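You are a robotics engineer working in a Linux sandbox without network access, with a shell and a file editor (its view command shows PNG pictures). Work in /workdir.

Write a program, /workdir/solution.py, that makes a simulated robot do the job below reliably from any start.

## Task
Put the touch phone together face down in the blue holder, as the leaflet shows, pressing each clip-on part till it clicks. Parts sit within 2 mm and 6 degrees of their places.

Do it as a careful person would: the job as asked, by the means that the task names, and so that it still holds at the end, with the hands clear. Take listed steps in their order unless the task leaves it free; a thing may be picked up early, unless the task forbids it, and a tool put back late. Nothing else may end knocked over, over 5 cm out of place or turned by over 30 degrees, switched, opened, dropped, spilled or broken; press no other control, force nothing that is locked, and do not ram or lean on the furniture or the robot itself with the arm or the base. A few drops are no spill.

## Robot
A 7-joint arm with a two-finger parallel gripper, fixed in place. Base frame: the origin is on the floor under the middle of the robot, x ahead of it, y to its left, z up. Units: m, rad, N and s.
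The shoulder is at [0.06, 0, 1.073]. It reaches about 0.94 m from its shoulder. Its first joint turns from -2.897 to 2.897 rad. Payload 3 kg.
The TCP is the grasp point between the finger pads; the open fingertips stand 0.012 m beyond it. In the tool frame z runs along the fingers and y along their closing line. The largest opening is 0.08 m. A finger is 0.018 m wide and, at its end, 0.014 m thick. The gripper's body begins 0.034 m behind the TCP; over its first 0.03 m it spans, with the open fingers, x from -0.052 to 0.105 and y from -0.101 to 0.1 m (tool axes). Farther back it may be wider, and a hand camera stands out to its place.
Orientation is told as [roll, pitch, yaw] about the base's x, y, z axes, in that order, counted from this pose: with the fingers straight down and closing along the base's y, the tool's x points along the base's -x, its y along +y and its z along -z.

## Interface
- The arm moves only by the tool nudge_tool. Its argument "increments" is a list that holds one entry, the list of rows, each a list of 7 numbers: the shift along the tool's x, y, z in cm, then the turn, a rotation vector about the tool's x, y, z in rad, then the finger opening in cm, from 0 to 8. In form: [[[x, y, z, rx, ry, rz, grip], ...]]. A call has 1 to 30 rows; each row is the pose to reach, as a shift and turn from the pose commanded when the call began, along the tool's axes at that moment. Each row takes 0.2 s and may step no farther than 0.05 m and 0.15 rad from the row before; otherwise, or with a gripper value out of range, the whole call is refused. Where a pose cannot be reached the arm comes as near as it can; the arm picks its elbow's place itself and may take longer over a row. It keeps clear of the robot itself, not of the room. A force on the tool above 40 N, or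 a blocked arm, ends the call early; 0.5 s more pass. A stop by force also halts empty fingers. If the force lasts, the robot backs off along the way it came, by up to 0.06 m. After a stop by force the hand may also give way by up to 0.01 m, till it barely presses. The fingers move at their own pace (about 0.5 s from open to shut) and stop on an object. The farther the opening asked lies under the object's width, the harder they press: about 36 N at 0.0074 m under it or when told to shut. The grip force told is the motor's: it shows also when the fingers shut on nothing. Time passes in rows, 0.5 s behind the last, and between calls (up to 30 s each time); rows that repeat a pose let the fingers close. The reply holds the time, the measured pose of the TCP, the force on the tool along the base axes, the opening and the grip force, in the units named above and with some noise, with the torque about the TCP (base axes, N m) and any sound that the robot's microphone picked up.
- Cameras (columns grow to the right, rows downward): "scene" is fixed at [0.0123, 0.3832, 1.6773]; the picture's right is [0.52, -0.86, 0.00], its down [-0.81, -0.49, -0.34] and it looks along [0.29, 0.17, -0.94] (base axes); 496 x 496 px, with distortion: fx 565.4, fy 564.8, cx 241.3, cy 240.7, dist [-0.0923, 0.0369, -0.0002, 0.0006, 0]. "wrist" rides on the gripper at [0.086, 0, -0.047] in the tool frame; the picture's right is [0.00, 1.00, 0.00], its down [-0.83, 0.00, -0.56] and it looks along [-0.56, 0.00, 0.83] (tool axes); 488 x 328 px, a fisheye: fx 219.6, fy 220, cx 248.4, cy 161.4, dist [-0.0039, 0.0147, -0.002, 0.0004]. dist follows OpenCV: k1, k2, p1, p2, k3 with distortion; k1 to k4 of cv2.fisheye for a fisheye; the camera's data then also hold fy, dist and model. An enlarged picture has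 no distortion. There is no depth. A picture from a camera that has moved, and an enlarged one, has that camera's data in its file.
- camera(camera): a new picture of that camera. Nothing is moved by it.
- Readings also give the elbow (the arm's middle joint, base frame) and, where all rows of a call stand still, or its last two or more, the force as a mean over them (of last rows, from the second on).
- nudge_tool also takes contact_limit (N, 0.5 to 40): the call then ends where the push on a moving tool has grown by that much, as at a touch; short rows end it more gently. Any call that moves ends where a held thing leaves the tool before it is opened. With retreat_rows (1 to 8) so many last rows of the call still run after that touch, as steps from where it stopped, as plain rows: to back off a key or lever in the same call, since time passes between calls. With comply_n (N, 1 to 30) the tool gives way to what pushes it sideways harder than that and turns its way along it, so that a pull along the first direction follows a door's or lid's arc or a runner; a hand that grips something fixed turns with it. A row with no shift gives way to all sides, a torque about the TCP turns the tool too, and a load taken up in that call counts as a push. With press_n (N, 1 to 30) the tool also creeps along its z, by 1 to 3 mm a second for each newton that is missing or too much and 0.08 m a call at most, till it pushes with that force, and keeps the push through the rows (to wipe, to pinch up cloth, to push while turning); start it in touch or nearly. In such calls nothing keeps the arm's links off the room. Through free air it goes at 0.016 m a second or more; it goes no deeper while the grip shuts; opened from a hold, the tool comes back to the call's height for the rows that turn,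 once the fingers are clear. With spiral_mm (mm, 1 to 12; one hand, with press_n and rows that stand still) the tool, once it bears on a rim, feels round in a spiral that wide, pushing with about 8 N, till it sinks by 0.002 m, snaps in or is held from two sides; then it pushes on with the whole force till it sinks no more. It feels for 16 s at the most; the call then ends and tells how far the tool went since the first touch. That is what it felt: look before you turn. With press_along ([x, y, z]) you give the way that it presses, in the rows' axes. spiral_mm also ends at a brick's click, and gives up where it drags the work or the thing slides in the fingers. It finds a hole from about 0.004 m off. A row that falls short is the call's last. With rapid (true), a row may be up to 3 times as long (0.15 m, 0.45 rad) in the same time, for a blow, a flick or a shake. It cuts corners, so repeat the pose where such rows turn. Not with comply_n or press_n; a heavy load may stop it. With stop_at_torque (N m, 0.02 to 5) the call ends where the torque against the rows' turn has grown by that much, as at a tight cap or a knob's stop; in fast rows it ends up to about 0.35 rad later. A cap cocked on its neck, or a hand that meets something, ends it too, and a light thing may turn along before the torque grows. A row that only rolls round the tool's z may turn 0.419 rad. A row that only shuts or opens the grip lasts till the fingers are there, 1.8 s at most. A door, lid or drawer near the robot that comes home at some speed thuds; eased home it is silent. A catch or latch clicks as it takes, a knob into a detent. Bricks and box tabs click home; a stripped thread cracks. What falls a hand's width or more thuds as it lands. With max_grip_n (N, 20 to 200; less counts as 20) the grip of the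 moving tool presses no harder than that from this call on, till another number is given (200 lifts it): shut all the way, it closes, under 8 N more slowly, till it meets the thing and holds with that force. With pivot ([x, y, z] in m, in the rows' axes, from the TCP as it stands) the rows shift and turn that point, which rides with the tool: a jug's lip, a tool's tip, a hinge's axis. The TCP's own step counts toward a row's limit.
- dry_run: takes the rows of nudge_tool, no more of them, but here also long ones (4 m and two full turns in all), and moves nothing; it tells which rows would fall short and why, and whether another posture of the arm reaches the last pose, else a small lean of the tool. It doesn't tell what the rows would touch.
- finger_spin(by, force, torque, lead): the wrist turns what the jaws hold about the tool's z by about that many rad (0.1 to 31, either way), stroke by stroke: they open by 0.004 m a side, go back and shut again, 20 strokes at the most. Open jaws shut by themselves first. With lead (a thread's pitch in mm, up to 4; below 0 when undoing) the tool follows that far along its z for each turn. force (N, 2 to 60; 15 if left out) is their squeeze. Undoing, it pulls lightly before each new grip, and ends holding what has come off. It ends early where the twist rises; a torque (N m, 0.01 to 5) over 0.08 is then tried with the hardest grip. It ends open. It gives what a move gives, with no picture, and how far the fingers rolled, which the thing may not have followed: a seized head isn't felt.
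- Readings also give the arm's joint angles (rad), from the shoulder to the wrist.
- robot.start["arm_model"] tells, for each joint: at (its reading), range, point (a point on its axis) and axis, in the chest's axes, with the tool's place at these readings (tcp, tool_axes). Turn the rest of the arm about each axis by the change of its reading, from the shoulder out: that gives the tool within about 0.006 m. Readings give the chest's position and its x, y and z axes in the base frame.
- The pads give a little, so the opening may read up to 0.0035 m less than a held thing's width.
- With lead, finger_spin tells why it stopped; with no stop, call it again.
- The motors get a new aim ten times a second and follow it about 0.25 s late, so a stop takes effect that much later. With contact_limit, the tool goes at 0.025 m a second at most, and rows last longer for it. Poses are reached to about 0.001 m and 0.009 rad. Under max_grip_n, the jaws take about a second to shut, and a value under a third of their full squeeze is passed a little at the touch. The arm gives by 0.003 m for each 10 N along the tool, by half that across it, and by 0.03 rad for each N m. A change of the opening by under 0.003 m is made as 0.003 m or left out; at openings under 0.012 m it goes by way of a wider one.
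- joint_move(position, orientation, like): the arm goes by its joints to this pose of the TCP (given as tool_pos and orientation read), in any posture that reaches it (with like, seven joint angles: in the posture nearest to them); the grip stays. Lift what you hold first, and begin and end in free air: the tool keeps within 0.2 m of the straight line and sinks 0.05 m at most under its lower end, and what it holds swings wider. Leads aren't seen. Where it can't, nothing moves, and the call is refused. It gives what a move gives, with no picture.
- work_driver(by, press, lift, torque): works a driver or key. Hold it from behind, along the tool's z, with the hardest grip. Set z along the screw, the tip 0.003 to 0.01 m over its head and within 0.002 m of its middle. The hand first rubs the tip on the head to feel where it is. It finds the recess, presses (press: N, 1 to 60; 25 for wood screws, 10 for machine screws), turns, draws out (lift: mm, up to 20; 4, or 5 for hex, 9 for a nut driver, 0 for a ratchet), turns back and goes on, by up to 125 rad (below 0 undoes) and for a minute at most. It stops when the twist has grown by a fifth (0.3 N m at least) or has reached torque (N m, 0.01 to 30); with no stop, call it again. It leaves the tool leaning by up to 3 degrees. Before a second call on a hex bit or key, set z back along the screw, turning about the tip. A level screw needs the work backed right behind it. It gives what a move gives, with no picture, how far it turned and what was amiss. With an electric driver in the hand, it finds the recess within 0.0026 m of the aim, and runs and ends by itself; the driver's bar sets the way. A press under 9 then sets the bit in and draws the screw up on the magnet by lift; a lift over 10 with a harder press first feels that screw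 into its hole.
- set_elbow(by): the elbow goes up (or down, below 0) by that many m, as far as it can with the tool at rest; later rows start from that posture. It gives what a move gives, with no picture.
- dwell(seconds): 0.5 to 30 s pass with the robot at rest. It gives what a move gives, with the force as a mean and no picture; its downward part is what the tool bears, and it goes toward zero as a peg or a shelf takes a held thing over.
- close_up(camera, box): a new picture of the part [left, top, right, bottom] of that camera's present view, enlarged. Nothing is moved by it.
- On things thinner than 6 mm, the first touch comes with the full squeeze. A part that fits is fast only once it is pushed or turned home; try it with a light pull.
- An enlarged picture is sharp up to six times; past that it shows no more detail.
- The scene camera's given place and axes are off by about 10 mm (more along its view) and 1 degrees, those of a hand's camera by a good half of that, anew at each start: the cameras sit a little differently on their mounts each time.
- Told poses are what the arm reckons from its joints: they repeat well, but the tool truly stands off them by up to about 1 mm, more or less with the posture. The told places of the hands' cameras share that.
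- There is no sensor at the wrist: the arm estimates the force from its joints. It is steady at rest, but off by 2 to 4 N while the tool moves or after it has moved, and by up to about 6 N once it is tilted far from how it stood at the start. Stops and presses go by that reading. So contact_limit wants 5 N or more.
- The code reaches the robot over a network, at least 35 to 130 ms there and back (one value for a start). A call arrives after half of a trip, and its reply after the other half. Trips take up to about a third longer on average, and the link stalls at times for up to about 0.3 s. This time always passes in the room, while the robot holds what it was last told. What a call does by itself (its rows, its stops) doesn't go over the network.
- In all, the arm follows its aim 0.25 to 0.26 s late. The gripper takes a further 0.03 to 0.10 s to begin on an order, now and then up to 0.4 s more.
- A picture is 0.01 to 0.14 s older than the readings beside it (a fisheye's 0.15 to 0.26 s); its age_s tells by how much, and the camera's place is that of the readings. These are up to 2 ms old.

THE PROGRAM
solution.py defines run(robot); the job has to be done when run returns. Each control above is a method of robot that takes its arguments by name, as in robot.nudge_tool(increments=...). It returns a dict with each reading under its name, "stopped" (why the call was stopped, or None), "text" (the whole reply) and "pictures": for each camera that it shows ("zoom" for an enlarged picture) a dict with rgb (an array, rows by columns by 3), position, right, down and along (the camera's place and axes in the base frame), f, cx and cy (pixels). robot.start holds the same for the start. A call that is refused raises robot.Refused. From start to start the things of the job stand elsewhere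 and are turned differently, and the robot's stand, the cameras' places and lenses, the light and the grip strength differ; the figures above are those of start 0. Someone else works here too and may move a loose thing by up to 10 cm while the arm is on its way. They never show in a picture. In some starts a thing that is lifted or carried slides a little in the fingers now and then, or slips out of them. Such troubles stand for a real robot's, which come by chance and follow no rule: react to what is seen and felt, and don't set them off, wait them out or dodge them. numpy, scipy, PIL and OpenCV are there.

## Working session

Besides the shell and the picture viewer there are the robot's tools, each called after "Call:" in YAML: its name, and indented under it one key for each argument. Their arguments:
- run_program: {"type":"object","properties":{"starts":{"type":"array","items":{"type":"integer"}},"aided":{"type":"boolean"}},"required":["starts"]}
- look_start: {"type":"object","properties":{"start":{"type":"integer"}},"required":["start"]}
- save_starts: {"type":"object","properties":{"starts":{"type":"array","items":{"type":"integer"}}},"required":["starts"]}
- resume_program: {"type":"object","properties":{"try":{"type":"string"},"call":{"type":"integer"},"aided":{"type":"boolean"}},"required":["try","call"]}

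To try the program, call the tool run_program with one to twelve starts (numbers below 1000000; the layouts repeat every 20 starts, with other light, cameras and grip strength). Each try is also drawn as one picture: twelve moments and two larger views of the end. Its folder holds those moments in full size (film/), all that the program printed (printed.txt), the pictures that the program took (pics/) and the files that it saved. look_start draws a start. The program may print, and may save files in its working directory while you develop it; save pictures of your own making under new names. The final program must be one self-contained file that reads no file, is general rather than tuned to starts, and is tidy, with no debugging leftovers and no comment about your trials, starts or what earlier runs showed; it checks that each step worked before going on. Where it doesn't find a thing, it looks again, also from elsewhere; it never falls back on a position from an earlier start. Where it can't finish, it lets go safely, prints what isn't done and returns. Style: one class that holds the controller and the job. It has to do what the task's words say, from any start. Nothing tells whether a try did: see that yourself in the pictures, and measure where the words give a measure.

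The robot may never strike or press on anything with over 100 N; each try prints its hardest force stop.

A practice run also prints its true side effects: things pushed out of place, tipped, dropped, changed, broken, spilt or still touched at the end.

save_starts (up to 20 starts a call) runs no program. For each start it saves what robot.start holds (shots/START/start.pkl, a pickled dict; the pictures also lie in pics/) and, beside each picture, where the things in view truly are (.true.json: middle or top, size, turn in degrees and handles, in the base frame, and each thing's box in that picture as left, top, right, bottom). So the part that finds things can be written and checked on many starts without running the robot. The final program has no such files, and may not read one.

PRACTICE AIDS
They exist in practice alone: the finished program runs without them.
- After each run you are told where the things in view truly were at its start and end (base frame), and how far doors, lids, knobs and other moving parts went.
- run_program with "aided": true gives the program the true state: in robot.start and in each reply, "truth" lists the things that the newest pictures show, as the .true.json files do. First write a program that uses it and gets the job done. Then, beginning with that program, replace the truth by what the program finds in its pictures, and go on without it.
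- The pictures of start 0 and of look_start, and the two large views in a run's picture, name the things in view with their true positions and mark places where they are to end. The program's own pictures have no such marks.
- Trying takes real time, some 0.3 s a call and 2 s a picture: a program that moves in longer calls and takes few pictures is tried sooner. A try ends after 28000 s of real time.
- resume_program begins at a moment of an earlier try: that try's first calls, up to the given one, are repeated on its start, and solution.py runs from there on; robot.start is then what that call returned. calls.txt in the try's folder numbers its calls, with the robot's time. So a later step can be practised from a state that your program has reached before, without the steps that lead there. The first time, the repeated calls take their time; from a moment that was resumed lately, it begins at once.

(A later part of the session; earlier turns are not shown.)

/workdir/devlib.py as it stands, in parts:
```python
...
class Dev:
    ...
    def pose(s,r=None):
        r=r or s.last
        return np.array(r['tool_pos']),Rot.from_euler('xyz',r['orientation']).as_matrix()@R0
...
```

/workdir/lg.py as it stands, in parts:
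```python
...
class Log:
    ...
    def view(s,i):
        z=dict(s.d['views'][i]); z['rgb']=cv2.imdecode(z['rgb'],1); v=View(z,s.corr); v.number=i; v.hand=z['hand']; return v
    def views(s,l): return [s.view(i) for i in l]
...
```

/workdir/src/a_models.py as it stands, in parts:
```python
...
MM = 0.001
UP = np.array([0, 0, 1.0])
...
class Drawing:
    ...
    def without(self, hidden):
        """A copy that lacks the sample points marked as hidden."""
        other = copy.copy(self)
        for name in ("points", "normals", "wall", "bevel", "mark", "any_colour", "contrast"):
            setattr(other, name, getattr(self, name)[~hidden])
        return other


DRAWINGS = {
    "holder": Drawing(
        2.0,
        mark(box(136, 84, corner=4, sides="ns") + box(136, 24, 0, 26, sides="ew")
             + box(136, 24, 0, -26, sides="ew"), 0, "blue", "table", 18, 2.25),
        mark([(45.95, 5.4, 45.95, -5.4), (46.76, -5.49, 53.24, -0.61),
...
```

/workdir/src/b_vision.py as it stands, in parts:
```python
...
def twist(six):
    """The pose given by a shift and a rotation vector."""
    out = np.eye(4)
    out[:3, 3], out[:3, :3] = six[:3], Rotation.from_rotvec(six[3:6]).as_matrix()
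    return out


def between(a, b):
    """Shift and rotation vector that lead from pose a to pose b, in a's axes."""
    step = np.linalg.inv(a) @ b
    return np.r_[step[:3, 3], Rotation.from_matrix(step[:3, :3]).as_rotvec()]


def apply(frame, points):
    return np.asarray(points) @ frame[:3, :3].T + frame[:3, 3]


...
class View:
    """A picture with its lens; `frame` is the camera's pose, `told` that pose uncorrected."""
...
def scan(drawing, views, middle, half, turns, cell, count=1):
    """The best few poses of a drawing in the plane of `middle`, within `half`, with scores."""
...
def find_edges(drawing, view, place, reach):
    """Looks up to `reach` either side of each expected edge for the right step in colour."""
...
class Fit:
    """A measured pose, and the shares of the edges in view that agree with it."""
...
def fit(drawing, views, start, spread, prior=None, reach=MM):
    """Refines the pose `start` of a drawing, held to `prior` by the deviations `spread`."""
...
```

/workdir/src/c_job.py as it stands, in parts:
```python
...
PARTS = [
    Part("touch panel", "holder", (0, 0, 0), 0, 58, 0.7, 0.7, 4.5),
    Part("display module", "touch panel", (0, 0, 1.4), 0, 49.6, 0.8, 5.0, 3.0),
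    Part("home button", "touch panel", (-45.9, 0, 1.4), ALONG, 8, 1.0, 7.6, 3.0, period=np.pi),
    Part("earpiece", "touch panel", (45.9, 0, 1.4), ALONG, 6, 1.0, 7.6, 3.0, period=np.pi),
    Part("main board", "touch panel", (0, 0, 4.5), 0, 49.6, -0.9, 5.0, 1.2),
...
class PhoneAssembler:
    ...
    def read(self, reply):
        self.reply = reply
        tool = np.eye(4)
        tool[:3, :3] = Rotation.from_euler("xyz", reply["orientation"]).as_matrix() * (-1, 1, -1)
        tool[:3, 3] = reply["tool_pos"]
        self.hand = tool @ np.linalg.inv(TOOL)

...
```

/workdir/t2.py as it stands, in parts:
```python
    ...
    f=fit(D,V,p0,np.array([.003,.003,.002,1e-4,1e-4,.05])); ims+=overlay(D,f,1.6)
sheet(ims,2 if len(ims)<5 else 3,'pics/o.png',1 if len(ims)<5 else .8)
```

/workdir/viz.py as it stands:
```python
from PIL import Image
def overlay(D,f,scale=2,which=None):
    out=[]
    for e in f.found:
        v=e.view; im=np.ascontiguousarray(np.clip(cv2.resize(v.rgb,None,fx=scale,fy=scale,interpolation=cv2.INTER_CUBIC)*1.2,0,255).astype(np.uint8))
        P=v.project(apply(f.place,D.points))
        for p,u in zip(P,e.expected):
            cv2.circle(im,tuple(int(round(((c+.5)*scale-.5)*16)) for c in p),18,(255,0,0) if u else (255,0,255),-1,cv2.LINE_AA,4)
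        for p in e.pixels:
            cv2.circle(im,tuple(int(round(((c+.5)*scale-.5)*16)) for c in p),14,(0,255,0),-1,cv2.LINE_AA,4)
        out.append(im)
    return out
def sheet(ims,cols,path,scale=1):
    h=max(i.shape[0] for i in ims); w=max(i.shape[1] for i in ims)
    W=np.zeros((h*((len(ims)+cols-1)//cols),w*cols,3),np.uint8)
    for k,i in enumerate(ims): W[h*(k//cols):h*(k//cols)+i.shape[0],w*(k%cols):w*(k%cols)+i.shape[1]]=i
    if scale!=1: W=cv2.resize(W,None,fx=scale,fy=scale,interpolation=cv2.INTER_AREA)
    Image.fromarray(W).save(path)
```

```bash
cd /workdir && show(){ awk -v a=$2 -v b=$3 '{n=substr($1,2)+0; if(n>=a&&n<=b)print}' runs/012_start$1/out.txt | cut -c1-150; }; show 6 132 166 | grep -v truth; show 6 400 463 | grep -v -e base -e truth; grep -E "^c(409|410|444) " runs/012_start6/replies.txt | cut -c1-420; head -1 runs/012_start7/replies.txt | cut -c250-900
```

```text
c132 held earpiece 0.0051 0.73 [-0.09 -0.33 -0.02 -3.01 -0.02 -0.68] q=1.00 w=1.00 fit#18 v47
c134 held earpiece 0.0051 0.64 [-0.01  0.04  0.01  1.45  0.19 -0.79] q=1.00 w=1.00 fit#19 v48
c135 settle [-0.23 -0.23 -0.3   1.82 -1.56  2.13]
c136 settle [-0.38 -0.38  0.5   1.82 -1.56  2.13]
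c137 settle [-0.09 -0.23 -0.1   1.82 -1.56  2.13]
c138 lowered earpiece False [-0.24 -0.38  5.65  1.82 -1.56  2.13] 0.70 [-1.1, 0.3, 0.1]
c144 match earpiece 0.74 [  1.4    1.15   0.56  12.68 -73.4  -95.59] q=0.74 w=0.52 fit#20 v49
c144 seated earpiece [1.91 1.44 0.87]
c148 base touch panel [ 0.38 -0.02  0.27  0.47 -0.19 -1.65] q=0.51 w=0.01 fit#21 v51
c150 candidates earpiece 0.80[45.96 -0.11 10.   -0.  ] 0.47[  58.76    8.69   10.   3141.59]
c154 match earpiece 0.73 [   1.1     0.27    5.82  -28.72 -310.98  -85.21] q=0.90 w=0.77 fit#22 v54
c156 MOVED white display module [385. 627. 763. -45.] [387. 626. 760. -45.]
c156 touched [   -0.09     0.37     8.18    -3.09     1.34 -1568.01]
c156 TROUBLE the fingers found no room beside the earpiece [   44.51     0.87    10.57   220.62  -268.46 -1639.57]
c162 match earpiece 0.73 [  0.09   0.41   0.74 -18.56  14.68   5.22] q=0.98 w=0.96 fit#23 v56
c162 seated earpiece [0.17 0.49 0.91]
c162 ===== main board
c166 base touch panel [ 0.81  0.56  0.13  0.08 -0.14 -0.41] q=0.50 w=0.01 fit#24 v58
c166 candidates main board 0.62[-178.5   33.5   -2.    -0. ]
c402 candidates sim card 0.54[  45.2  -117.6    -2.     66.67]
c406 match sim card 0.82 [ 1.28  0.43  0.01  0.28 -0.14 42.2 ] q=1.00 w=1.00 fit#62 v130
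c408 settle [-0.15 -0.18  0.19  3.72  0.15 -0.63]
c409 gripped sim card 0.0240 18.10 [-0.4, -0.5, 0.3] [0.15 0.   0.71]
c410 REPLY ['stopped in row 3: the force on the tool passed its limit at ']
c410 TROUBLE the sim card was not lifted [  46.25 -117.35   -0.7     4.      0.22  108.23]
c420 candidates sim card 0.83[  47.7 -121.3  -14.    -0. ] 0.54[  49.3  -108.5   -14.   2562.88]
c424 match sim card 0.82 [-0.41 -1.09  1.1   5.98 -4.96 44.84] q=1.00 w=1.00 fit#64 v135
c426 touched [ 0.31 -0.22 -0.3  -3.86 -0.91  0.41]
c427 REPLY ['stopped in row 2: the force on the tool passed its limit at ']
c427 gripped sim card 0.0122 0.10 [-2.3, 0.1, 1.6] [-0.31  0.    0.3 ]
c427 TROUBLE the sim card was not lifted [  47.31 -122.91   -0.9     0.09   -4.     45.23]
c437 candidates sim card 0.84[  47.23 -120.95  -14.     -0.  ] 0.55[  49.63 -108.95   -2.   2562.88]
c441 match sim card 0.82 [ 0.09 -1.58  1.28  5.45 -4.35 44.23] q=1.00 w=1.00 fit#66 v140
c443 settle [-0.31  0.23 -0.08 -1.36  2.46 -0.99]
c444 REPLY ['stopped in row 3: the held thing left the tool; the commande']
c444 gripped sim card 0.0042 0.10 [-3.1, 0.7, -0.1] [0.31 0.   0.98]
c444 TROUBLE the sim card was not lifted [  46.41 -122.75   -0.9     2.      0.05   45.23]
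c454 candidates sim card 0.81[  47.73 -120.18  -14.     -0.  ] 0.52[  49.33 -106.58  -14.   2562.88]
c458 match sim card 0.83 [-0.64 -0.71  1.11  6.25  1.02 31.87] q=1.00 w=1.00 fit#68 v145
c460 settle [-0.09 -0.59  0.2   0.74  1.06 -3.64]
c461 gripped sim card 0.0240 18.10 [-0.6, 1.5, 0.6] [0.08 0.   0.7 ]
c462 REPLY ['stopped in row 3: the held thing left the tool; the commande']
c462 TROUBLE the sim card was not lifted [  46.8  -121.39    2.      8.96    2.16   35.23]
c409 nudge_tool 6 [0. 0. 0. 0. 0. 0. 0.] {'max_grip_n': 20} STOP= None | clock: 570.9 | tool_pos: [0.3355, 0.5106, 0.768] | orientation: [-0.004, 0.0, 2.461] | ft_force: [-0.4, -0.5, 0.3] | mean force: [-0.33, -0.54, 0.25] | ft_torque: [0.02, -0.04, 0.02] | grip_width: 0.024 | grip_force: 18.1 | joint angles: [0.642, 0.672, 0.405, 2.051, -0.52, 0.515, -1.033] | joints allow a turn about the tool's z of: [4.014, -2.96
c410 nudge_tool 6 [ 0.  -0.  -0.6 -0.   0.   0.   0. ] {} STOP= stopped in row 3: the force on the tool passed its limit at 40 N (the readings are from after the stop); the commanded pose is now the measured one | clock: 571.9 | tool_pos: [0.3354, 0.5106, 0.7699] | orientation: [-0.004, 0.0, 2.461] | ft_force: [-1.5, 0.8, -1.2] | ft_torque: [-0.13, -0.2, -0.01] | grip_width: 0.009 | grip_force: 0.0 | joint angles: [0
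c444 nudge_tool 6 [0. 0. 0. 0. 0. 0. 0.] {'max_grip_n': 20} STOP= stopped in row 3: the held thing left the tool; the commanded pose is now the measured one | clock: 633.3 | tool_pos: [0.3317, 0.5067, 0.7697] | orientation: [-0.002, 0.0, 2.398] | ft_force: [-3.1, 0.7, -0.1] | mean force: [-2.17, 0.51, 2.79] | ft_torque: [-0.11, -0.32, 0.0] | grip_width: 0.0042 | grip_force: 0.1 | joint angles: [0.614, 0.665, 0.431, 2
| grip_force: 0.0 | joint angles: [-0.098, -1.412, 1.309, 2.143, 1.292, 1.703, 0.511] | out of reach, approached as far as the arm can: row 9 (row 9: the arm would meet the robot's body; short by 0.007 m and 0.017 rad) | joints allow a turn about the tool's z of: [1.571, 0.0]
```

```bash
cd /workdir && cat > t6.py <<'E'
exec(open('lg.py').read())
ims=[]
for a in sys.argv[1:]:
    if ':' in a: G=Log(a); tag=a; continue
    k=int(a)
    w,n,pl,vs=G.fits[k]; V=G.views(vs)
    if w=='held':
        pass
    f=Fit(pl,0,0,[find_edges(DRAWINGS[n],v,pl,.4*MM) for v in V])
    o=overlay(DRAWINGS[n],f,1)
    for i in o: cv2.putText(i,'%s %d %s %s'%(tag,k,w,n),(4,16),0,.55,(255,255,0),1)
    ims+=o
sheet(ims,4 if len(ims)>9 else 3,'pics/o.png',.8 if len(ims)>9 else 1)
E
python3 t6.py 12:2 42 52 12:4 30 31 62 80 12:18 64 67
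```

```text
(no output)
```

View /workdir/pics/o.png

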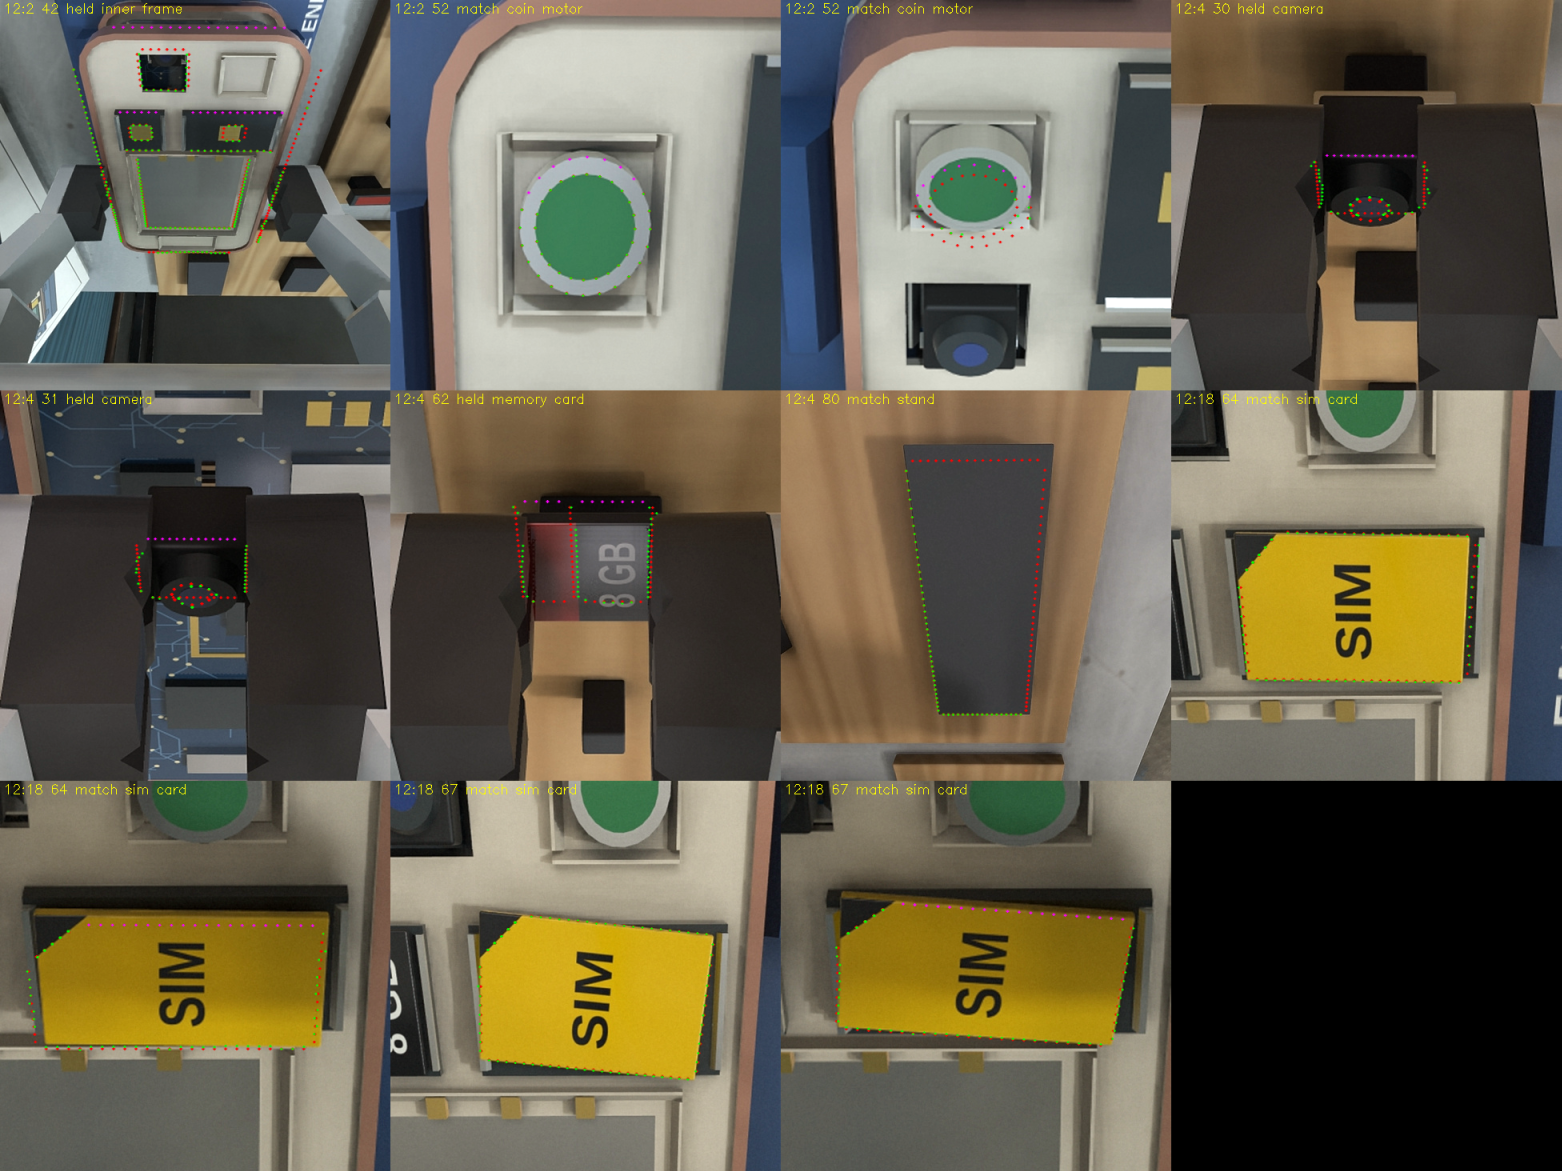

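```bash
cd /workdir && for s in 19 18 14 2 3 4 6 8; do echo -n "$s $(grep level runs/012_start$s/out.txt | cut -d' ' -f3-) : "; awk '$2=="press"{n=$3; if(n!=last){for(i=3;i<=NF;i++) if($i ~ /^-?[0-9]/){printf "%s %s/%s  ", substr(n,1,3), $i, $(NF-1); break}}; last=n}' runs/012_start$s/out.txt; echo; done; grep -E "^c(370|372) " runs/012_start2/replies.txt | cut -c1-330;  grep -E "^c(432|434) " runs/012_start18/replies.txt | cut -c1-330; cat > t14.py <<'E'
exec(open('lg.py').read())
for run,k,k2 in (('12:2',52,54),('12:18',64,66)):
    G=Log(run); w,n,pl,vs=G.fits[k]; true=G.fits[k2][2]; D=DRAWINGS[n]
    for v in G.views(vs+G.fits[k2][3]):
        sc,p=scan(D,[v],true,(.004,.004),[0],.0002)[0]
        r=fit(D,[v],p,np.array([2e-3,2e-3,1e-5,1e-4,1e-4,.01]))
        print(run,v.number,sc,between(true,r.place)*1000,r.quality,v.lens.get('age_s'),G.d['views'][v.number]['call'])
E
python3 t14.py
```

```text
19 0.7584 [-0.8, -0.4, 0.5] : cam 0.83/]  shi 0.54/6.5]  inn 1.23/7.6]  mem 0.16/3.7]  sim 0.0709/5.8]  bat 1.24/5.6]  bac 0.93/5.7]  
18 0.7587 [0.9, 0.3, 0.1] : cam 0.73/4.4]  shi 0.53/4.3]  inn 0.93/4.5]  mem -0.17/3.3]  sim -0.12/4.5]  bat 0.73/3.7]  bac 0.73/5.4]  
14 0.7583 [1.2, -0.9, 2.0] : cam 0.84/5.7]  shi 0.54/5.4]  inn 1.14/7.3]  mem -0.16/3.8]  sim 0.19/4.5]  bat 0.94/5.9]  bac 1.04/5.9]  
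2 0.7583 [0.4, -0.2, 0.6] : cam 0.51/4.7]  shi 0.61/5.2]  inn 0.71/]  
3 0.7580 [0.5, 1.2, 2.9] : cam -0.45/4.3]  shi 0.45/4.8]  inn 0.55/5.4]  
4 0.7582 [0.0, -2.4, 1.5] : cam 1.03/5.7]  shi 0.53/6.6]  inn 1.13/3.9]  mem -0.27/4.1]  sim -0.12/4.2]  bat 0.93/4.9]  
6 0.7586 [-0.8, -0.9, 2.6] : cam 0.40/3.4]  shi 0.40/3.8]  inn 0.80/4.1]  mem -0.40/]  
8 0.7583 [0.0, -1.5, 0.3] : cam -0.0997/4.5]  shi 0.70/5.2]  inn 0.90/5.6]  mem -0.40/4.6]  sim -0.0496/3.7]  bat 0.80/5.5]  bac 0.80/4.7]  
c370 nudge_tool 7 [-6.46 -0.02 -3.29  0.   -0.    0.    8.  ] {} STOP= None | clock: 545.0 | tool_pos: [0.5253, 0.632, 0.8227] | orientation: [0.0, 0.0, 0.785] | ft_force: [0.6, 0.8, -0.2] | mean force: [0.39, 0.44, 0.18] | ft_torque: [-0.13, 0.08, 0.04] | grip_width: 0.0799 | grip_force: 0.0 | joint angles: [0.846, 1.119, 0.166
c372 nudge_tool 5 [6.52 0.02 1.   0.   0.   0.   8.  ] {} STOP= None | clock: 546.7 | tool_pos: [0.4785, 0.5858, 0.8131] | orientation: [0.0, 0.0, 0.785] | ft_force: [0.3, 0.8, -0.8] | mean force: [0.22, 0.97, -0.6] | ft_torque: [-0.08, 0.02, -0.01] | grip_width: 0.0799 | grip_force: 0.1 | joint angles: [0.813, 0.866, 0.175, 1.4
c432 nudge_tool 7 [-6.51  0.02 -3.15  0.    0.    0.    8.  ] {} STOP= None | clock: 630.2 | tool_pos: [0.3498, 0.7179, 0.8221] | orientation: [0.002, -0.003, 2.354] | ft_force: [1.1, 0.3, 0.0] | mean force: [-0.02, -0.04, -0.57] | ft_torque: [0.04, 0.02, -0.06] | grip_width: 0.0801 | grip_force: 0.0 | joint angles: [0.942, 1.1,
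c434 nudge_tool 5 [ 6.49 -0.    0.99  0.    0.   -0.    8.  ] {} STOP= None | clock: 631.9 | tool_pos: [0.3953, 0.6723, 0.8126] | orientation: [-0.002, 0.005, 2.355] | ft_force: [-0.4, -0.2, 0.2] | mean force: [0.0, -0.67, 0.12] | ft_torque: [0.1, 0.06, -0.01] | grip_width: 0.0801 | grip_force: 0.0 | joint angles: [0.831, 1.018,
12:2 119 0.829064130783081 [ 0.    1.78 -0.    0.    0.    0.  ] 1.0 0.249 371
12:2 120 0.748049795627594 [ 0.01 -0.2  -0.    0.    0.   -0.  ] 1.0 0.237 373
12:2 124 0.823135495185852 [-0.06 -0.02 -0.   -0.   -0.    0.  ] 1.0 0.257 381
12:2 125 0.7060278058052063 [0.1  0.06 0.   0.   0.   0.  ] 1.0 0.245 383
12:18 136 0.8626384139060974 [-0.23  1.28 -0.   -0.    0.    1.4 ] 1.0 0.218 433
12:18 137 0.7817015647888184 [-0.39  0.19  0.    0.    0.    1.93] 1.0 0.191 435
12:18 141 0.8790590167045593 [-0.   -0.06  0.   -0.    0.    0.07] 1.0 0.192 443
12:18 142 0.7718345522880554 [-0.    0.1  -0.    0.   -0.   -0.17] 1.0 0.199 445
```

```bash
cd /workdir && cat > st.py <<'E'
import re,sys,glob,numpy as np,collections
np.set_printoptions(precision=2,suppress=True,linewidth=170)
R=collections.defaultdict(list)
for f in sorted(glob.glob('runs/%03d_*/out.txt'%int(sys.argv[1]))):
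    n=0; prev=None
    for l in open(f):
        w=l.split()
        if len(w)<3: continue
        m=re.search(r'\[([^\]]*)\]',l)
        name=' '.join(x for x in w[2:4] if x[0].isalpha() and x not in('True','False'))
        if w[1]=='gripped': n=0
        if w[1] in('held','match','lowered','base','seated') and m:
            v=[float(x) for x in m.group(1).replace(',',' ').split()]
            q=re.search(r'q=([\d.]+)',l); 
            key=w[1]
            if key=='held': n+=1; key+=str(n)
            if key=='match': key='insp' if prev=='lowered' else 'lying'
            R[key,name].append(v+([float(q.group(1))] if q else []))
        if w[1] not in('MOVED','drift','REPLY','settle','truth-in-hand'): prev=w[1]
for kind in sys.argv[2:]:
    for (k,n),v in R.items():
        if k==kind:
            v=np.array(v); med=np.median(v,0); mad=1.48*np.median(abs(v-med),0)
            print('%-7s %-14s %2d'%(k,n,len(v)),med,mad[:3],'max',abs(v[:,:3]).max(0),'minq %.2f'%v[:,-1].min())
E
python3 st.py 12 held1 held2 insp
```

```text
held1   touch panel     9 [ 0.12  0.02 -0.15 -0.14  0.93 -0.47  0.81] [0.13 0.09 0.1 ] max [0.35 0.17 0.38] minq 0.78
held1   display module  9 [ 0.31  0.   -0.14 -1.45  1.64 -1.36  1.  ] [0.3  0.1  0.16] max [0.57 0.1  0.29] minq 0.89
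held1   home button     8 [-0.03  0.28  0.   -7.67 -0.01 -0.01  1.  ] [0.1  0.24 0.  ] max [0.12 0.47 0.02] minq 0.91
held1   earpiece        8 [-0.05 -0.28 -0.02 -3.78 -0.01 -0.22  1.  ] [0.13 0.35 0.01] max [0.17 0.83 0.05] minq 1.00
held1   main board      8 [ 0.12  0.04  0.02 -0.38  0.77 -0.45  0.99] [0.12 0.06 0.16] max [0.83 0.13 0.52] minq 0.74
held1   camera         10 [ 0.07  0.02  0.   -0.02  2.92  0.06  0.84] [0.21 0.14 0.01] max [0.54 0.2  0.03] minq 0.37
held1   shield can      8 [-0.09 -0.01  0.01  1.46 -0.04 -0.69  1.  ] [0.11 0.06 0.01] max [0.59 0.09 0.07] minq 1.00
held1   inner frame    10 [ 0.14  0.03 -0.04 -0.88  1.37 -0.91  0.97] [0.24 0.14 0.14] max [0.91 0.19 0.21] minq 0.95
held1   coin motor      9 [-0.02  0.08  0.    1.34 -0.01  0.    1.  ] [0.09 0.53 0.04] max [0.16 1.81 0.13] minq 0.58
held1   ringer          7 [-0.03  0.05 -0.01  0.78 -0.17 -0.04  0.65] [0.09 0.12 0.01] max [0.13 0.39 0.03] minq 0.48
held1   memory card     7 [ 0.28 -0.05 -0.01  0.07 -0.21 -0.52  1.  ] [0.25 0.09 0.  ] max [2.74 0.11 0.12] minq 0.81
held1   sim card        5 [ 0.05 -0.04 -0.01 -0.16 -0.82 -0.53  1.  ] [0.41 0.04 0.  ] max [0.61 0.2  0.02] minq 0.78
held1   battery         5 [ 0.21 -0.05  0.01 -2.28 -1.3   1.75  1.  ] [0.18 0.1  0.07] max [0.36 0.15 0.06] minq 1.00
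held1   back cover      4 [-0.18  0.01 -0.1   1.04  1.6  -0.46  0.99] [0.12 0.04 0.01] max [0.33 0.08 0.11] minq 0.99
held2   touch panel     9 [ 0.06  0.02 -0.04  0.05 -0.56 -0.23  0.84] [0.01 0.01 0.04] max [0.1 0.1 0.1] minq 0.73
held2   display module  9 [-0.02 -0.01 -0.05 -0.6  -1.19  0.44  1.  ] [0.09 0.03 0.06] max [1.62 0.04 0.14] minq 0.74
held2   home button     8 [ 0.   -0.01  0.   -2.53 -0.05  0.22  1.  ] [0.01 0.03 0.  ] max [0.02 0.05 0.02] minq 0.89
held2   earpiece        8 [-0.01  0.   -0.01 -2.4   0.   -0.21  1.  ] [0.01 0.03 0.01] max [0.03 0.1  0.02] minq 1.00
held2   main board      8 [ 0.07  0.01  0.04 -0.01 -1.23  0.    0.98] [0.01 0.02 0.02] max [0.07 0.03 0.26] minq 0.92
held2   camera          9 [-0.01  0.    0.    0.06  2.07  0.19  0.84] [0.04 0.01 0.  ] max [1.52 0.76 0.05] minq 0.42
held2   shield can      8 [ 0.02  0.01  0.01  0.68  0.98 -0.21  0.97] [0.04 0.01 0.01] max [0.08 0.04 0.04] minq 0.92
held2   inner frame    10 [ 0.02  0.   -0.02  0.    0.01 -0.14  0.96] [0.02 0.01 0.04] max [4.04 0.73 0.1 ] minq 0.65
held2   coin motor      9 [ 0.   -0.02  0.01  0.74  0.    0.    0.97] [0.03 0.01 0.01] max [0.06 0.36 0.05] minq 0.68
held2   ringer          7 [ 0.   -0.01 -0.01 -1.39 -0.08 -0.96  0.58] [0.04 0.06 0.01] max [0.08 0.12 0.02] minq 0.52
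held2   memory card     6 [ 0.06  0.    0.    0.   -0.07 -0.06  1.  ] [0.06 0.02 0.  ] max [0.12 0.02 0.  ] minq 1.00
held2   sim card        5 [ 0.03 -0.04  0.   -0.2  -0.4  -0.66  1.  ] [0.06 0.04 0.  ] max [0.07 0.1  0.01] minq 1.00
held2   battery         5 [ 0.   -0.01  0.01 -0.5   0.06  0.15  1.  ] [0.04 0.01 0.04] max [0.04 0.03 0.04] minq 1.00
held2   back cover      4 [ 0.01  0.   -0.01 -0.04 -0.27  0.14  1.  ] [0.01 0.01 0.01] max [0.04 0.05 0.05] minq 0.96
insp    touch panel     9 [-0.2   0.13  0.05  0.66  0.37  0.1   0.98] [0.16 0.16 0.13] max [0.46 0.47 0.32] minq 0.95
insp    display module  8 [-0.11  0.01 -0.23  2.03 -7.29 -1.13  0.93] [0.13 0.12 0.24] max [0.66 0.26 0.58] minq 0.88
insp    home button     8 [ -0.06  -0.18  -0.07 -15.48  -7.42  -4.08   0.91] [0.5  0.49 0.21] max [0.79 0.72 0.47] minq 0.76
insp    earpiece        8 [  0.15   0.04   0.12 -13.18  -6.68  -0.04   0.98] [0.38 0.75 0.51] max [1.4  1.15 0.84] minq 0.74
insp    main board      8 [-0.14  0.11  0.06  2.02 -1.27 -1.76  0.95] [0.21 0.07 0.15] max [0.39 0.34 0.34] minq 0.84
insp    camera          8 [-0.38  0.02  1.23 -0.98 14.57 -0.8   0.96] [0.68 0.19 0.47] max [0.88 0.41 1.69] minq 0.84
insp    shield can      8 [0.03 0.21 0.51 1.   0.84 1.05 0.98] [0.26 0.15 0.17] max [0.78 0.4  0.97] minq 0.91
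insp    inner frame     9 [ 0.2  -0.06  1.15 -1.02 -1.28 -0.83  0.98] [0.16 0.43 0.19] max [0.58 0.61 1.41] minq 0.63
insp    coin motor      9 [-0.14  0.01  0.29 -7.71 -0.56  0.02  0.97] [0.22 0.56 0.33] max [0.32 2.73 0.86] minq 0.64
insp    ringer          7 [-0.22 -0.19  0.13 -4.32 -6.83  1.05  0.99] [0.31 0.12 0.25] max [0.43 0.52 0.6 ] minq 0.80
insp    memory card     6 [ 0.28  0.01  1.25  0.22  1.78 -2.35  0.96] [0.39 0.33 0.47] max [0.58 0.38 1.74] minq 0.83
insp    sim card        5 [ 0.11  0.16  1.3   9.57 -6.31 -6.94  1.  ] [0.53 0.37 0.53] max [0.68 1.84 2.52] minq 0.80
insp    battery         5 [-0.01  0.25  1.42  1.1  -4.   -0.52  0.97] [0.28 0.06 0.3 ] max [0.22 0.29 1.65] minq 0.91
insp    back cover      4 [-0.04  0.03  1.16  4.59 -2.36 -1.48  0.99] [0.31 0.08 0.26] max [0.32 0.43 1.42] minq 0.89
```

```bash
cd /workdir && for s in 5 19 18 14 2 3 4 6 8; do awk -v s=$s '$2=="gripped"{g=$0} $2=="truth-in-hand"{t=$0} $2=="held"{l=$0; sub(/.*\[/,"",l); split(l,a," "); if(a[1]>0.55||a[1]<-0.55||a[2]>0.55||a[2]<-0.55){print s, g; print s, t; print s, $0}}' runs/012_start$s/out.txt | cut -c1-140; done; echo; grep -c drift runs/012*/out.txt | tr '\n' ' '
```

```text
19 c152 gripped earpiece 0.0049 22.40 [-0.9, -0.9, -0.5] [-0.25  0.   -1.02]
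19 c155 truth-in-hand [ 0.31 -0.53 -0.9 ]
19 c155 held earpiece 0.0049 0.79 [ 0.05 -0.83 -0.05 -5.9   0.02  0.16] q=1.00 w=1.00 fit#20 v56
19 c193 gripped main board 0.0494 18.00 [0.1, -1.6, 1.8] [0.01 0.   0.69]
19 c196 truth-in-hand [-0.49 -0.38  1.8 ]
19 c196 held main board 0.0494 0.69 [ 0.83  0.13  0.2  -1.29  0.69 -0.04] q=0.98 w=0.85 fit#27 v69
19 c365 gripped coin motor 0.0086 23.30 [-0.4, -0.5, -1.6] [ 0.38  0.   -1.09]
19 c368 truth-in-hand [ 1.75 -0.38  1.9 ]
19 c368 held coin motor 0.0086 0.72 [ 0.01  1.81  0.13  9.71 -0.01 -0.  ] q=1.00 w=1.00 fit#52 v121
18 c339 gripped coin motor 0.0087 19.00 [-0.8, 0.0, 1.4] [ 0.38  0.   -1.11]
18 c342 truth-in-hand [ 1.28 -0.84 -0.8 ]
18 c342 held coin motor 0.0087 0.71 [-0.08 -0.71 -0.03 -0.46 -0.02  0.  ] q=1.00 w=1.00 fit#47 v110
18 c420 gripped sim card 0.0241 17.40 [1.8, -0.5, 1.2] [0.41 0.   0.69]
18 c423 truth-in-hand [0.47 0.12 0.7 ]
18 c423 held sim card 0.0241 0.51 [-0.61 -0.04  0.02 -0.16  0.22 -0.53] q=1.00 w=1.00 fit#62 v134
14 c151 gripped earpiece 0.0050 19.70 [-0.1, -1.6, 2.3] [ 0.41  0.   -0.79]
14 c154 truth-in-hand [ 0.94 -0.08  0.9 ]
14 c154 held earpiece 0.0050 0.82 [-0.15  0.74  0.04 -0.1  -0.05 -0.13] q=1.00 w=1.00 fit#20 v56
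14 c281 gripped shield can 0.0170 18.00 [2.5, -1.5, 0.2] [-0.46  0.    0.04]
14 c284 truth-in-hand [1.2  0.07 0.9 ]
14 c284 held shield can 0.0170 0.86 [ 0.59  0.01 -0.03  1.9  -3.92  1.14] q=1.00 w=1.00 fit#38 v101
14 c318 gripped inner frame 0.0565 17.70 [-1.4, -1.1, 1.8] [-0.26  0.   -0.51]
14 c321 truth-in-hand [1.22 0.46 2.31]
14 c321 held inner frame 0.0565 0.70 [ 0.91  0.01 -0.05  0.52 -3.58  1.05] q=0.95 w=0.92 fit#43 v110
14 c355 gripped coin motor 0.0085 18.70 [0.1, -2.9, 0.0] [ 0.07  0.   -1.21]
14 c358 truth-in-hand [ 0.76 -0.4   0.7 ]
14 c358 held coin motor 0.0085 0.74 [-0.09  0.59  0.03  1.85 -0.01 -0.  ] q=0.97 w=0.88 fit#48 v119
2 c76 gripped display module 0.0491 18.70 [0.1, 0.5, 2.0] [-0.17  0.   -0.58]
2 c79 truth-in-hand [-0.6  -0.67  0.2 ]
2 c79 held display module 0.0491 0.72 [ 0.57 -0.05 -0.03  2.16  1.64  1.51] q=1.00 w=1.00 fit#8 v31
2 c296 gripped inner frame 0.0564 17.80 [1.0, 0.6, 1.8] [-0.2   0.   -0.74]
2 c301 truth-in-hand [-0.67 -0.89  0.6 ]
2 c301 held inner frame 0.0564 0.52 [  4.04  -0.73   0.1   -0.24 -10.15  -0.34] q=0.65 w=0.24 fit#42 v101
3 c153 gripped earpiece 0.0049 22.60 [0.1, 0.6, 1.5] [-0.36  0.   -1.05]
3 c156 truth-in-hand [-0.66 -0.15  0.2 ]
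3 c156 held earpiece 0.0049 0.74 [ 0.06 -0.63 -0.04 -5.76  0.05 -0.31] q=1.00 w=1.00 fit#20 v56
3 c266 gripped shield can 0.0171 16.80 [0.0, 0.0, -0.2] [-0.56  0.   -0.09]
3 c269 truth-in-hand [-0.67  0.18  1.6 ]
3 c269 held shield can 0.0171 0.75 [ 0.57  0.02  0.   -1.12  3.47 -1.27] q=1.00 w=1.00 fit#37 v92
4 c211 gripped camera 0.0080 27.00 [0.0, -1.6, 1.3] [-0.28  0.   -1.43]
4 c216 truth-in-hand [-0.21  0.23  1.4 ]
4 c216 held camera 0.0080 0.34 [ 1.52  0.76 -0.05 -0.75 -0.88  0.17] q=0.42 w=0.43 fit#31 v76
4 c407 gripped memory card 0.0101 18.70 [-0.2, -0.5, 1.4] [-0.19  0.    0.61]
4 c410 truth-in-hand [ 0.14 -0.53  1.  ]
4 c410 held memory card 0.0101 0.36 [ 2.74  0.02 -0.12  0.13 -3.51 -0.52] q=0.81 w=0.50 fit#62 v130
6 c377 gripped memory card 0.0099 20.40 [-1.7, 1.1, 0.5] [0.21 0.   0.87]
6 c380 truth-in-hand [ 0.22 -0.07  1.4 ]
6 c380 held memory card 0.0099 0.57 [-0.71 -0.05  0.02 -0.23  0.76 -1.35] q=1.00 w=1.00 fit#58 v124
8 c76 gripped display module 0.0490 21.70 [-1.0, -1.0, -0.9] [-0.17  0.   -1.03]
8 c81 truth-in-hand [-1.78 -0.22 -0.29]
8 c81 held display module 0.0490 0.71 [-1.62 -0.02 -0.1  -0.11 -0.47  0.56] q=0.74 w=0.50 fit#9 v32

runs/012_start14/out.txt:1 runs/012_start18/out.txt:3 runs/012_start19/out.txt:0 runs/012_start2/out.txt:3 runs/012_start3/out.txt:0 runs/012_start4/out.txt:1 runs/012_start5/out.txt:0 runs/012_start6/out.txt:0 runs/012_start7/out.txt:0 runs/012_start8/out.txt:1 
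```

```bash
cd /workdir && cat > t15.py <<'E'
exec(open('lg.py').read())
import collections
P={p.name:p for p in PARTS}
R=collections.defaultdict(list); S=collections.defaultdict(list)
def inhand(part,held,eye):
    D=DRAWINGS[part.name]
    x,y,_=apply(held,D.points).T
    D=D.without((np.abs(y)>(part.width/2-0.9)*MM)&(np.abs(x)<0.025))
    e=apply(np.linalg.inv(held),eye)
    facing=(D.mark==0)&(np.sum(D.normals*(e-D.points),1)>0.02)
    D.points=D.points-np.outer(facing*D.wall,UP); D.wall=D.wall*~facing; D.bevel=D.bevel*~facing
    return D
for st in (5,19,18,14,2,3,4,6,8):
    G=Log('12:%d'%st)
    mounts=[between(np.linalg.inv(G.view(0).hand)@G.view(0).told,np.linalg.inv(G.d['views'][i]['hand'])@View(dict(G.d['views'][i],rgb=np.zeros((1,1,3)))).told) for i in range(len(G.d['views']))]
    mount=np.linalg.inv(G.view(0).hand)@G.view(0).told@twist(np.median(mounts,0))
    for k in range(len(G.fits)-1):
        a,b=G.fits[k],G.fits[k+1]
        if a[0]=='held' and b[0]=='held':
            part=P[a[1]]; va,vb=G.view(a[3][0]),G.view(b[3][0])
            held=np.linalg.inv(va.hand)@a[2]
            for v in (va,vb): v.frame=mount@G.corr
            D=inhand(part,held,va.frame[:3,3]); order=[0,1,2,3,4,5] if part.turn==0 else [1,0,2,4,3,5]
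            sp=np.array([5*MM,.4*MM,5*MM,.005,.01,.01])[order]
            fa=fit(D,[va],held,sp,reach=.6*MM); fb=fit(D,[vb],held,sp,reach=.6*MM)
            d=(fb.place-fa.place)[:3,3]*1000; da=(fa.place-held)[:3,3]*1000
            cell=(0.6 if D.radius>0.025 else 0.3)*MM
            half=np.array([6*MM,0])[order[:2]]
            sc,near=scan(D,[vb],held,half,[0],cell)[0]; s0=scan(D,[vb],held,np.array([cell,0])[order[:2]],[0],cell)[0][0]
            sl=[scan(D,[vb],pose(x=x*MM)@held,np.array([cell,0])[order[:2]],[0],cell)[0][0] for x in(-3,-1.5,1.5,3)]
            R[part.name].append([d[0],d[2],da[0],da[2],fa.quality,fb.quality,sc-s0,s0,s0-max(sl)])
for n,v in R.items():
    v=np.array(v); print(n,'\n  dx',v[:,0],'abs1 x',v[:,2],'\n  q2',v[:,5],'gain',v[:,6],'margin',v[:,8])
E
python3 t15.py | sed 's/  */ /g'
```

```text
touch panel 
 dx [ 0.07 0.06 0.03 0.02 0.02 0.05 0.03 -0.06 0.04] abs1 x [ 0.01 0. 0.03 0.08 -0.11 0.05 0.06 0.04 0.05] 
 q2 [0.86 0.95 0.8 0.77 0.83 0.85 0.85 0.75 0.97] gain [0. 0. 0. 0. 0. 0. 0. 0. 0.] margin [0.2 0.1 0.07 0.2 0.03 0.15 0.08 0.02 0.21]
display module 
 dx [ 0.01 -0.01 0.03 0.03 -0.03 -0. -0.01 0.01 0.06] abs1 x [-0.49 -0.29 -0.19 -0.13 -0.23 -0.38 -0.43 -0.43 -0.43] 
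 q2 [0.98 1. 0.99 0.98 1. 1. 1. 1. 0.99] gain [0. 0. 0. 0. 0. 0. 0. 0. 0.] margin [0.05 0.06 0.01 0.01 0.05 0.07 0.04 0.05 0.04]
home button 
 dx [ 0.05 -0. -0.66 -0.43 -0.31 -0.29 -1.01 3.39] abs1 x [-1.92 -3.01 -2.28 -1.38 -2.16 -2.2 -2.21 -2.3 ] 
 q2 [1. 1. 1. 1. 1. 1. 1. 0.98] gain [ 0. -0. -0. 0. 0. 0. -0. -0.] margin [0.09 0.23 0.19 0.15 0.13 0.21 0.14 0.22]
earpiece 
 dx [-0.63 0.03 -0.02 -0.5 -0.24 -0.39 0.33 0.13] abs1 x [-0.38 -0.44 0.23 -0.17 -0.78 -0.26 -0.83 -0.8 ] 
 q2 [1. 1. 1. 1. 1. 1. 1. 1.] gain [ 0. 0. 0. -0. 0. 0. 0. 0.] margin [0.2 0.22 0.14 0.16 0.17 0.16 0.19 0.2 ]
main board 
 dx [ 0.11 0.1 0.08 0.08 0.03 0.01 0.09 -0.03] abs1 x [-0.1 -0.07 -0.07 -0.08 -0.03 -0.08 0.05 0.01] 
 q2 [0.95 0.98 0.98 0.92 0.98 0.98 0.95 0.98] gain [0. 0. 0. 0. 0. 0. 0. 0.] margin [0.11 0.11 0.11 0.11 0.12 0.11 0.03 0.08]
camera 
 dx [-0.4 -0.05 -0.19 -0.44 -0.09 -0.01 -0.24 0.17 0.61] abs1 x [ 0.94 0.03 -0.03 0.92 0.72 0.05 0.48 0.19 -0.54] 
 q2 [0.87 0.94 0.94 0.87 0.87 0.83 0.83 0.94 0.94] gain [0.04 0.09 0.1 0.14 0.08 0. 0.04 0.11 0.1 ] margin [-0.02 0.05 0.15 0.01 0.06 0.02 0.04 0.06 0.07]
shield can 
 dx [-0.15 -0.06 0.2 -0.08 0.39 1.58 0.12 0.11] abs1 x [-0.33 -0.7 -0.89 -0.35 -0.65 -0.94 -0.99 -0.76] 
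 q2 [0.93 0.94 1. 0.92 0.85 0.99 0.98 0.89] gain [0. 0. 0. 0. 0. 0. 0. 0.] margin [0.4 0.29 0.52 0.3 0.35 0.39 0.47 0.36]
inner frame 
 dx [ 0.03 0.01 0. -0. -1.24 -0.02 0. -0.01 0.03 -0.03] abs1 x [ 0.09 0.11 -0.05 -0.04 0.06 0.11 0.11 0.04 0.01 0.09] 
 q2 [0.98 0.96 0.96 0.94 0.36 0.95 0.94 0.97 0.92 0.92] gain [0. 0. 0. 0. 0.24 0. 0. 0. 0. 0. ] margin [ 0.02 0.02 0.05 0.05 -0.23 0.05 0.02 0.01 0.05 0.05]
coin motor 
 dx [ 0.28 -0.53 -0.05 0.03 0.09 0.15 0.01 -0.25 -0.05] abs1 x [ 1.36 -3.49 -1.1 -0.29 -0.29 -0.67 -0.54 -0.73 -1.39] 
 q2 [1. 0.84 1. 1. 0.95 0.95 0.95 0.95 1. ] gain [ 0. 0. 0. 0.03 -0. -0. 0. 0. -0. ] margin [0.2 0.13 0.15 0.22 0.25 0.3 0.34 0.28 0.23]
ringer 
 dx [ 0.47 -0.08 -0.13 -0.05 0.26 -0.2 -0.66] abs1 x [-0.32 -0.27 -0.04 0.02 -0.26 0.06 -0.06] 
 q2 [0.6 0.72 0.75 0.58 0.6 0.73 0.67] gain [0. 0.1 0.03 0.05 0.01 0.05 0.03] margin [0.16 0.15 0.26 0.16 0.16 0.2 0.18]
memory card 
 dx [-0.47 -0.02 -0.16 -0.3 0.15 -0.35] abs1 x [-1.31 -1.33 -1.91 -2.03 -0.83 -1.92] 
 q2 [1. 1. 1. 1. 1. 1.] gain [0.1 0.1 0. 0.04 0.04 0.06] margin [-0.09 0.07 0.22 0.03 0.09 0.07]
sim card 
 dx [ 0.12 -0.14 -0.14 0.06 -0.1 ] abs1 x [ 0.44 0.31 0.15 0.41 -0.61] 
 q2 [1. 1. 1. 1. 1.] gain [0. 0. 0. 0. 0.] margin [0.29 0.37 0.39 0.24 0.38]
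battery 
 dx [-0.01 -0.02 -0.03 0.03 -0.04] abs1 x [ 0.14 0.03 0.1 -0.14 -0.13] 
 q2 [1. 1. 1. 1. 1.] gain [0. 0. 0. 0. 0.] margin [0.11 0.1 0.09 0.1 0.07]
back cover 
 dx [ 0. -0. -0.02 -0.01] abs1 x [0.13 0.1 0.13 0.15] 
 q2 [0.99 0.97 0.97 0.96] gain [0. 0. 0. 0.] margin [0.17 0.17 0.21 0.18]
```

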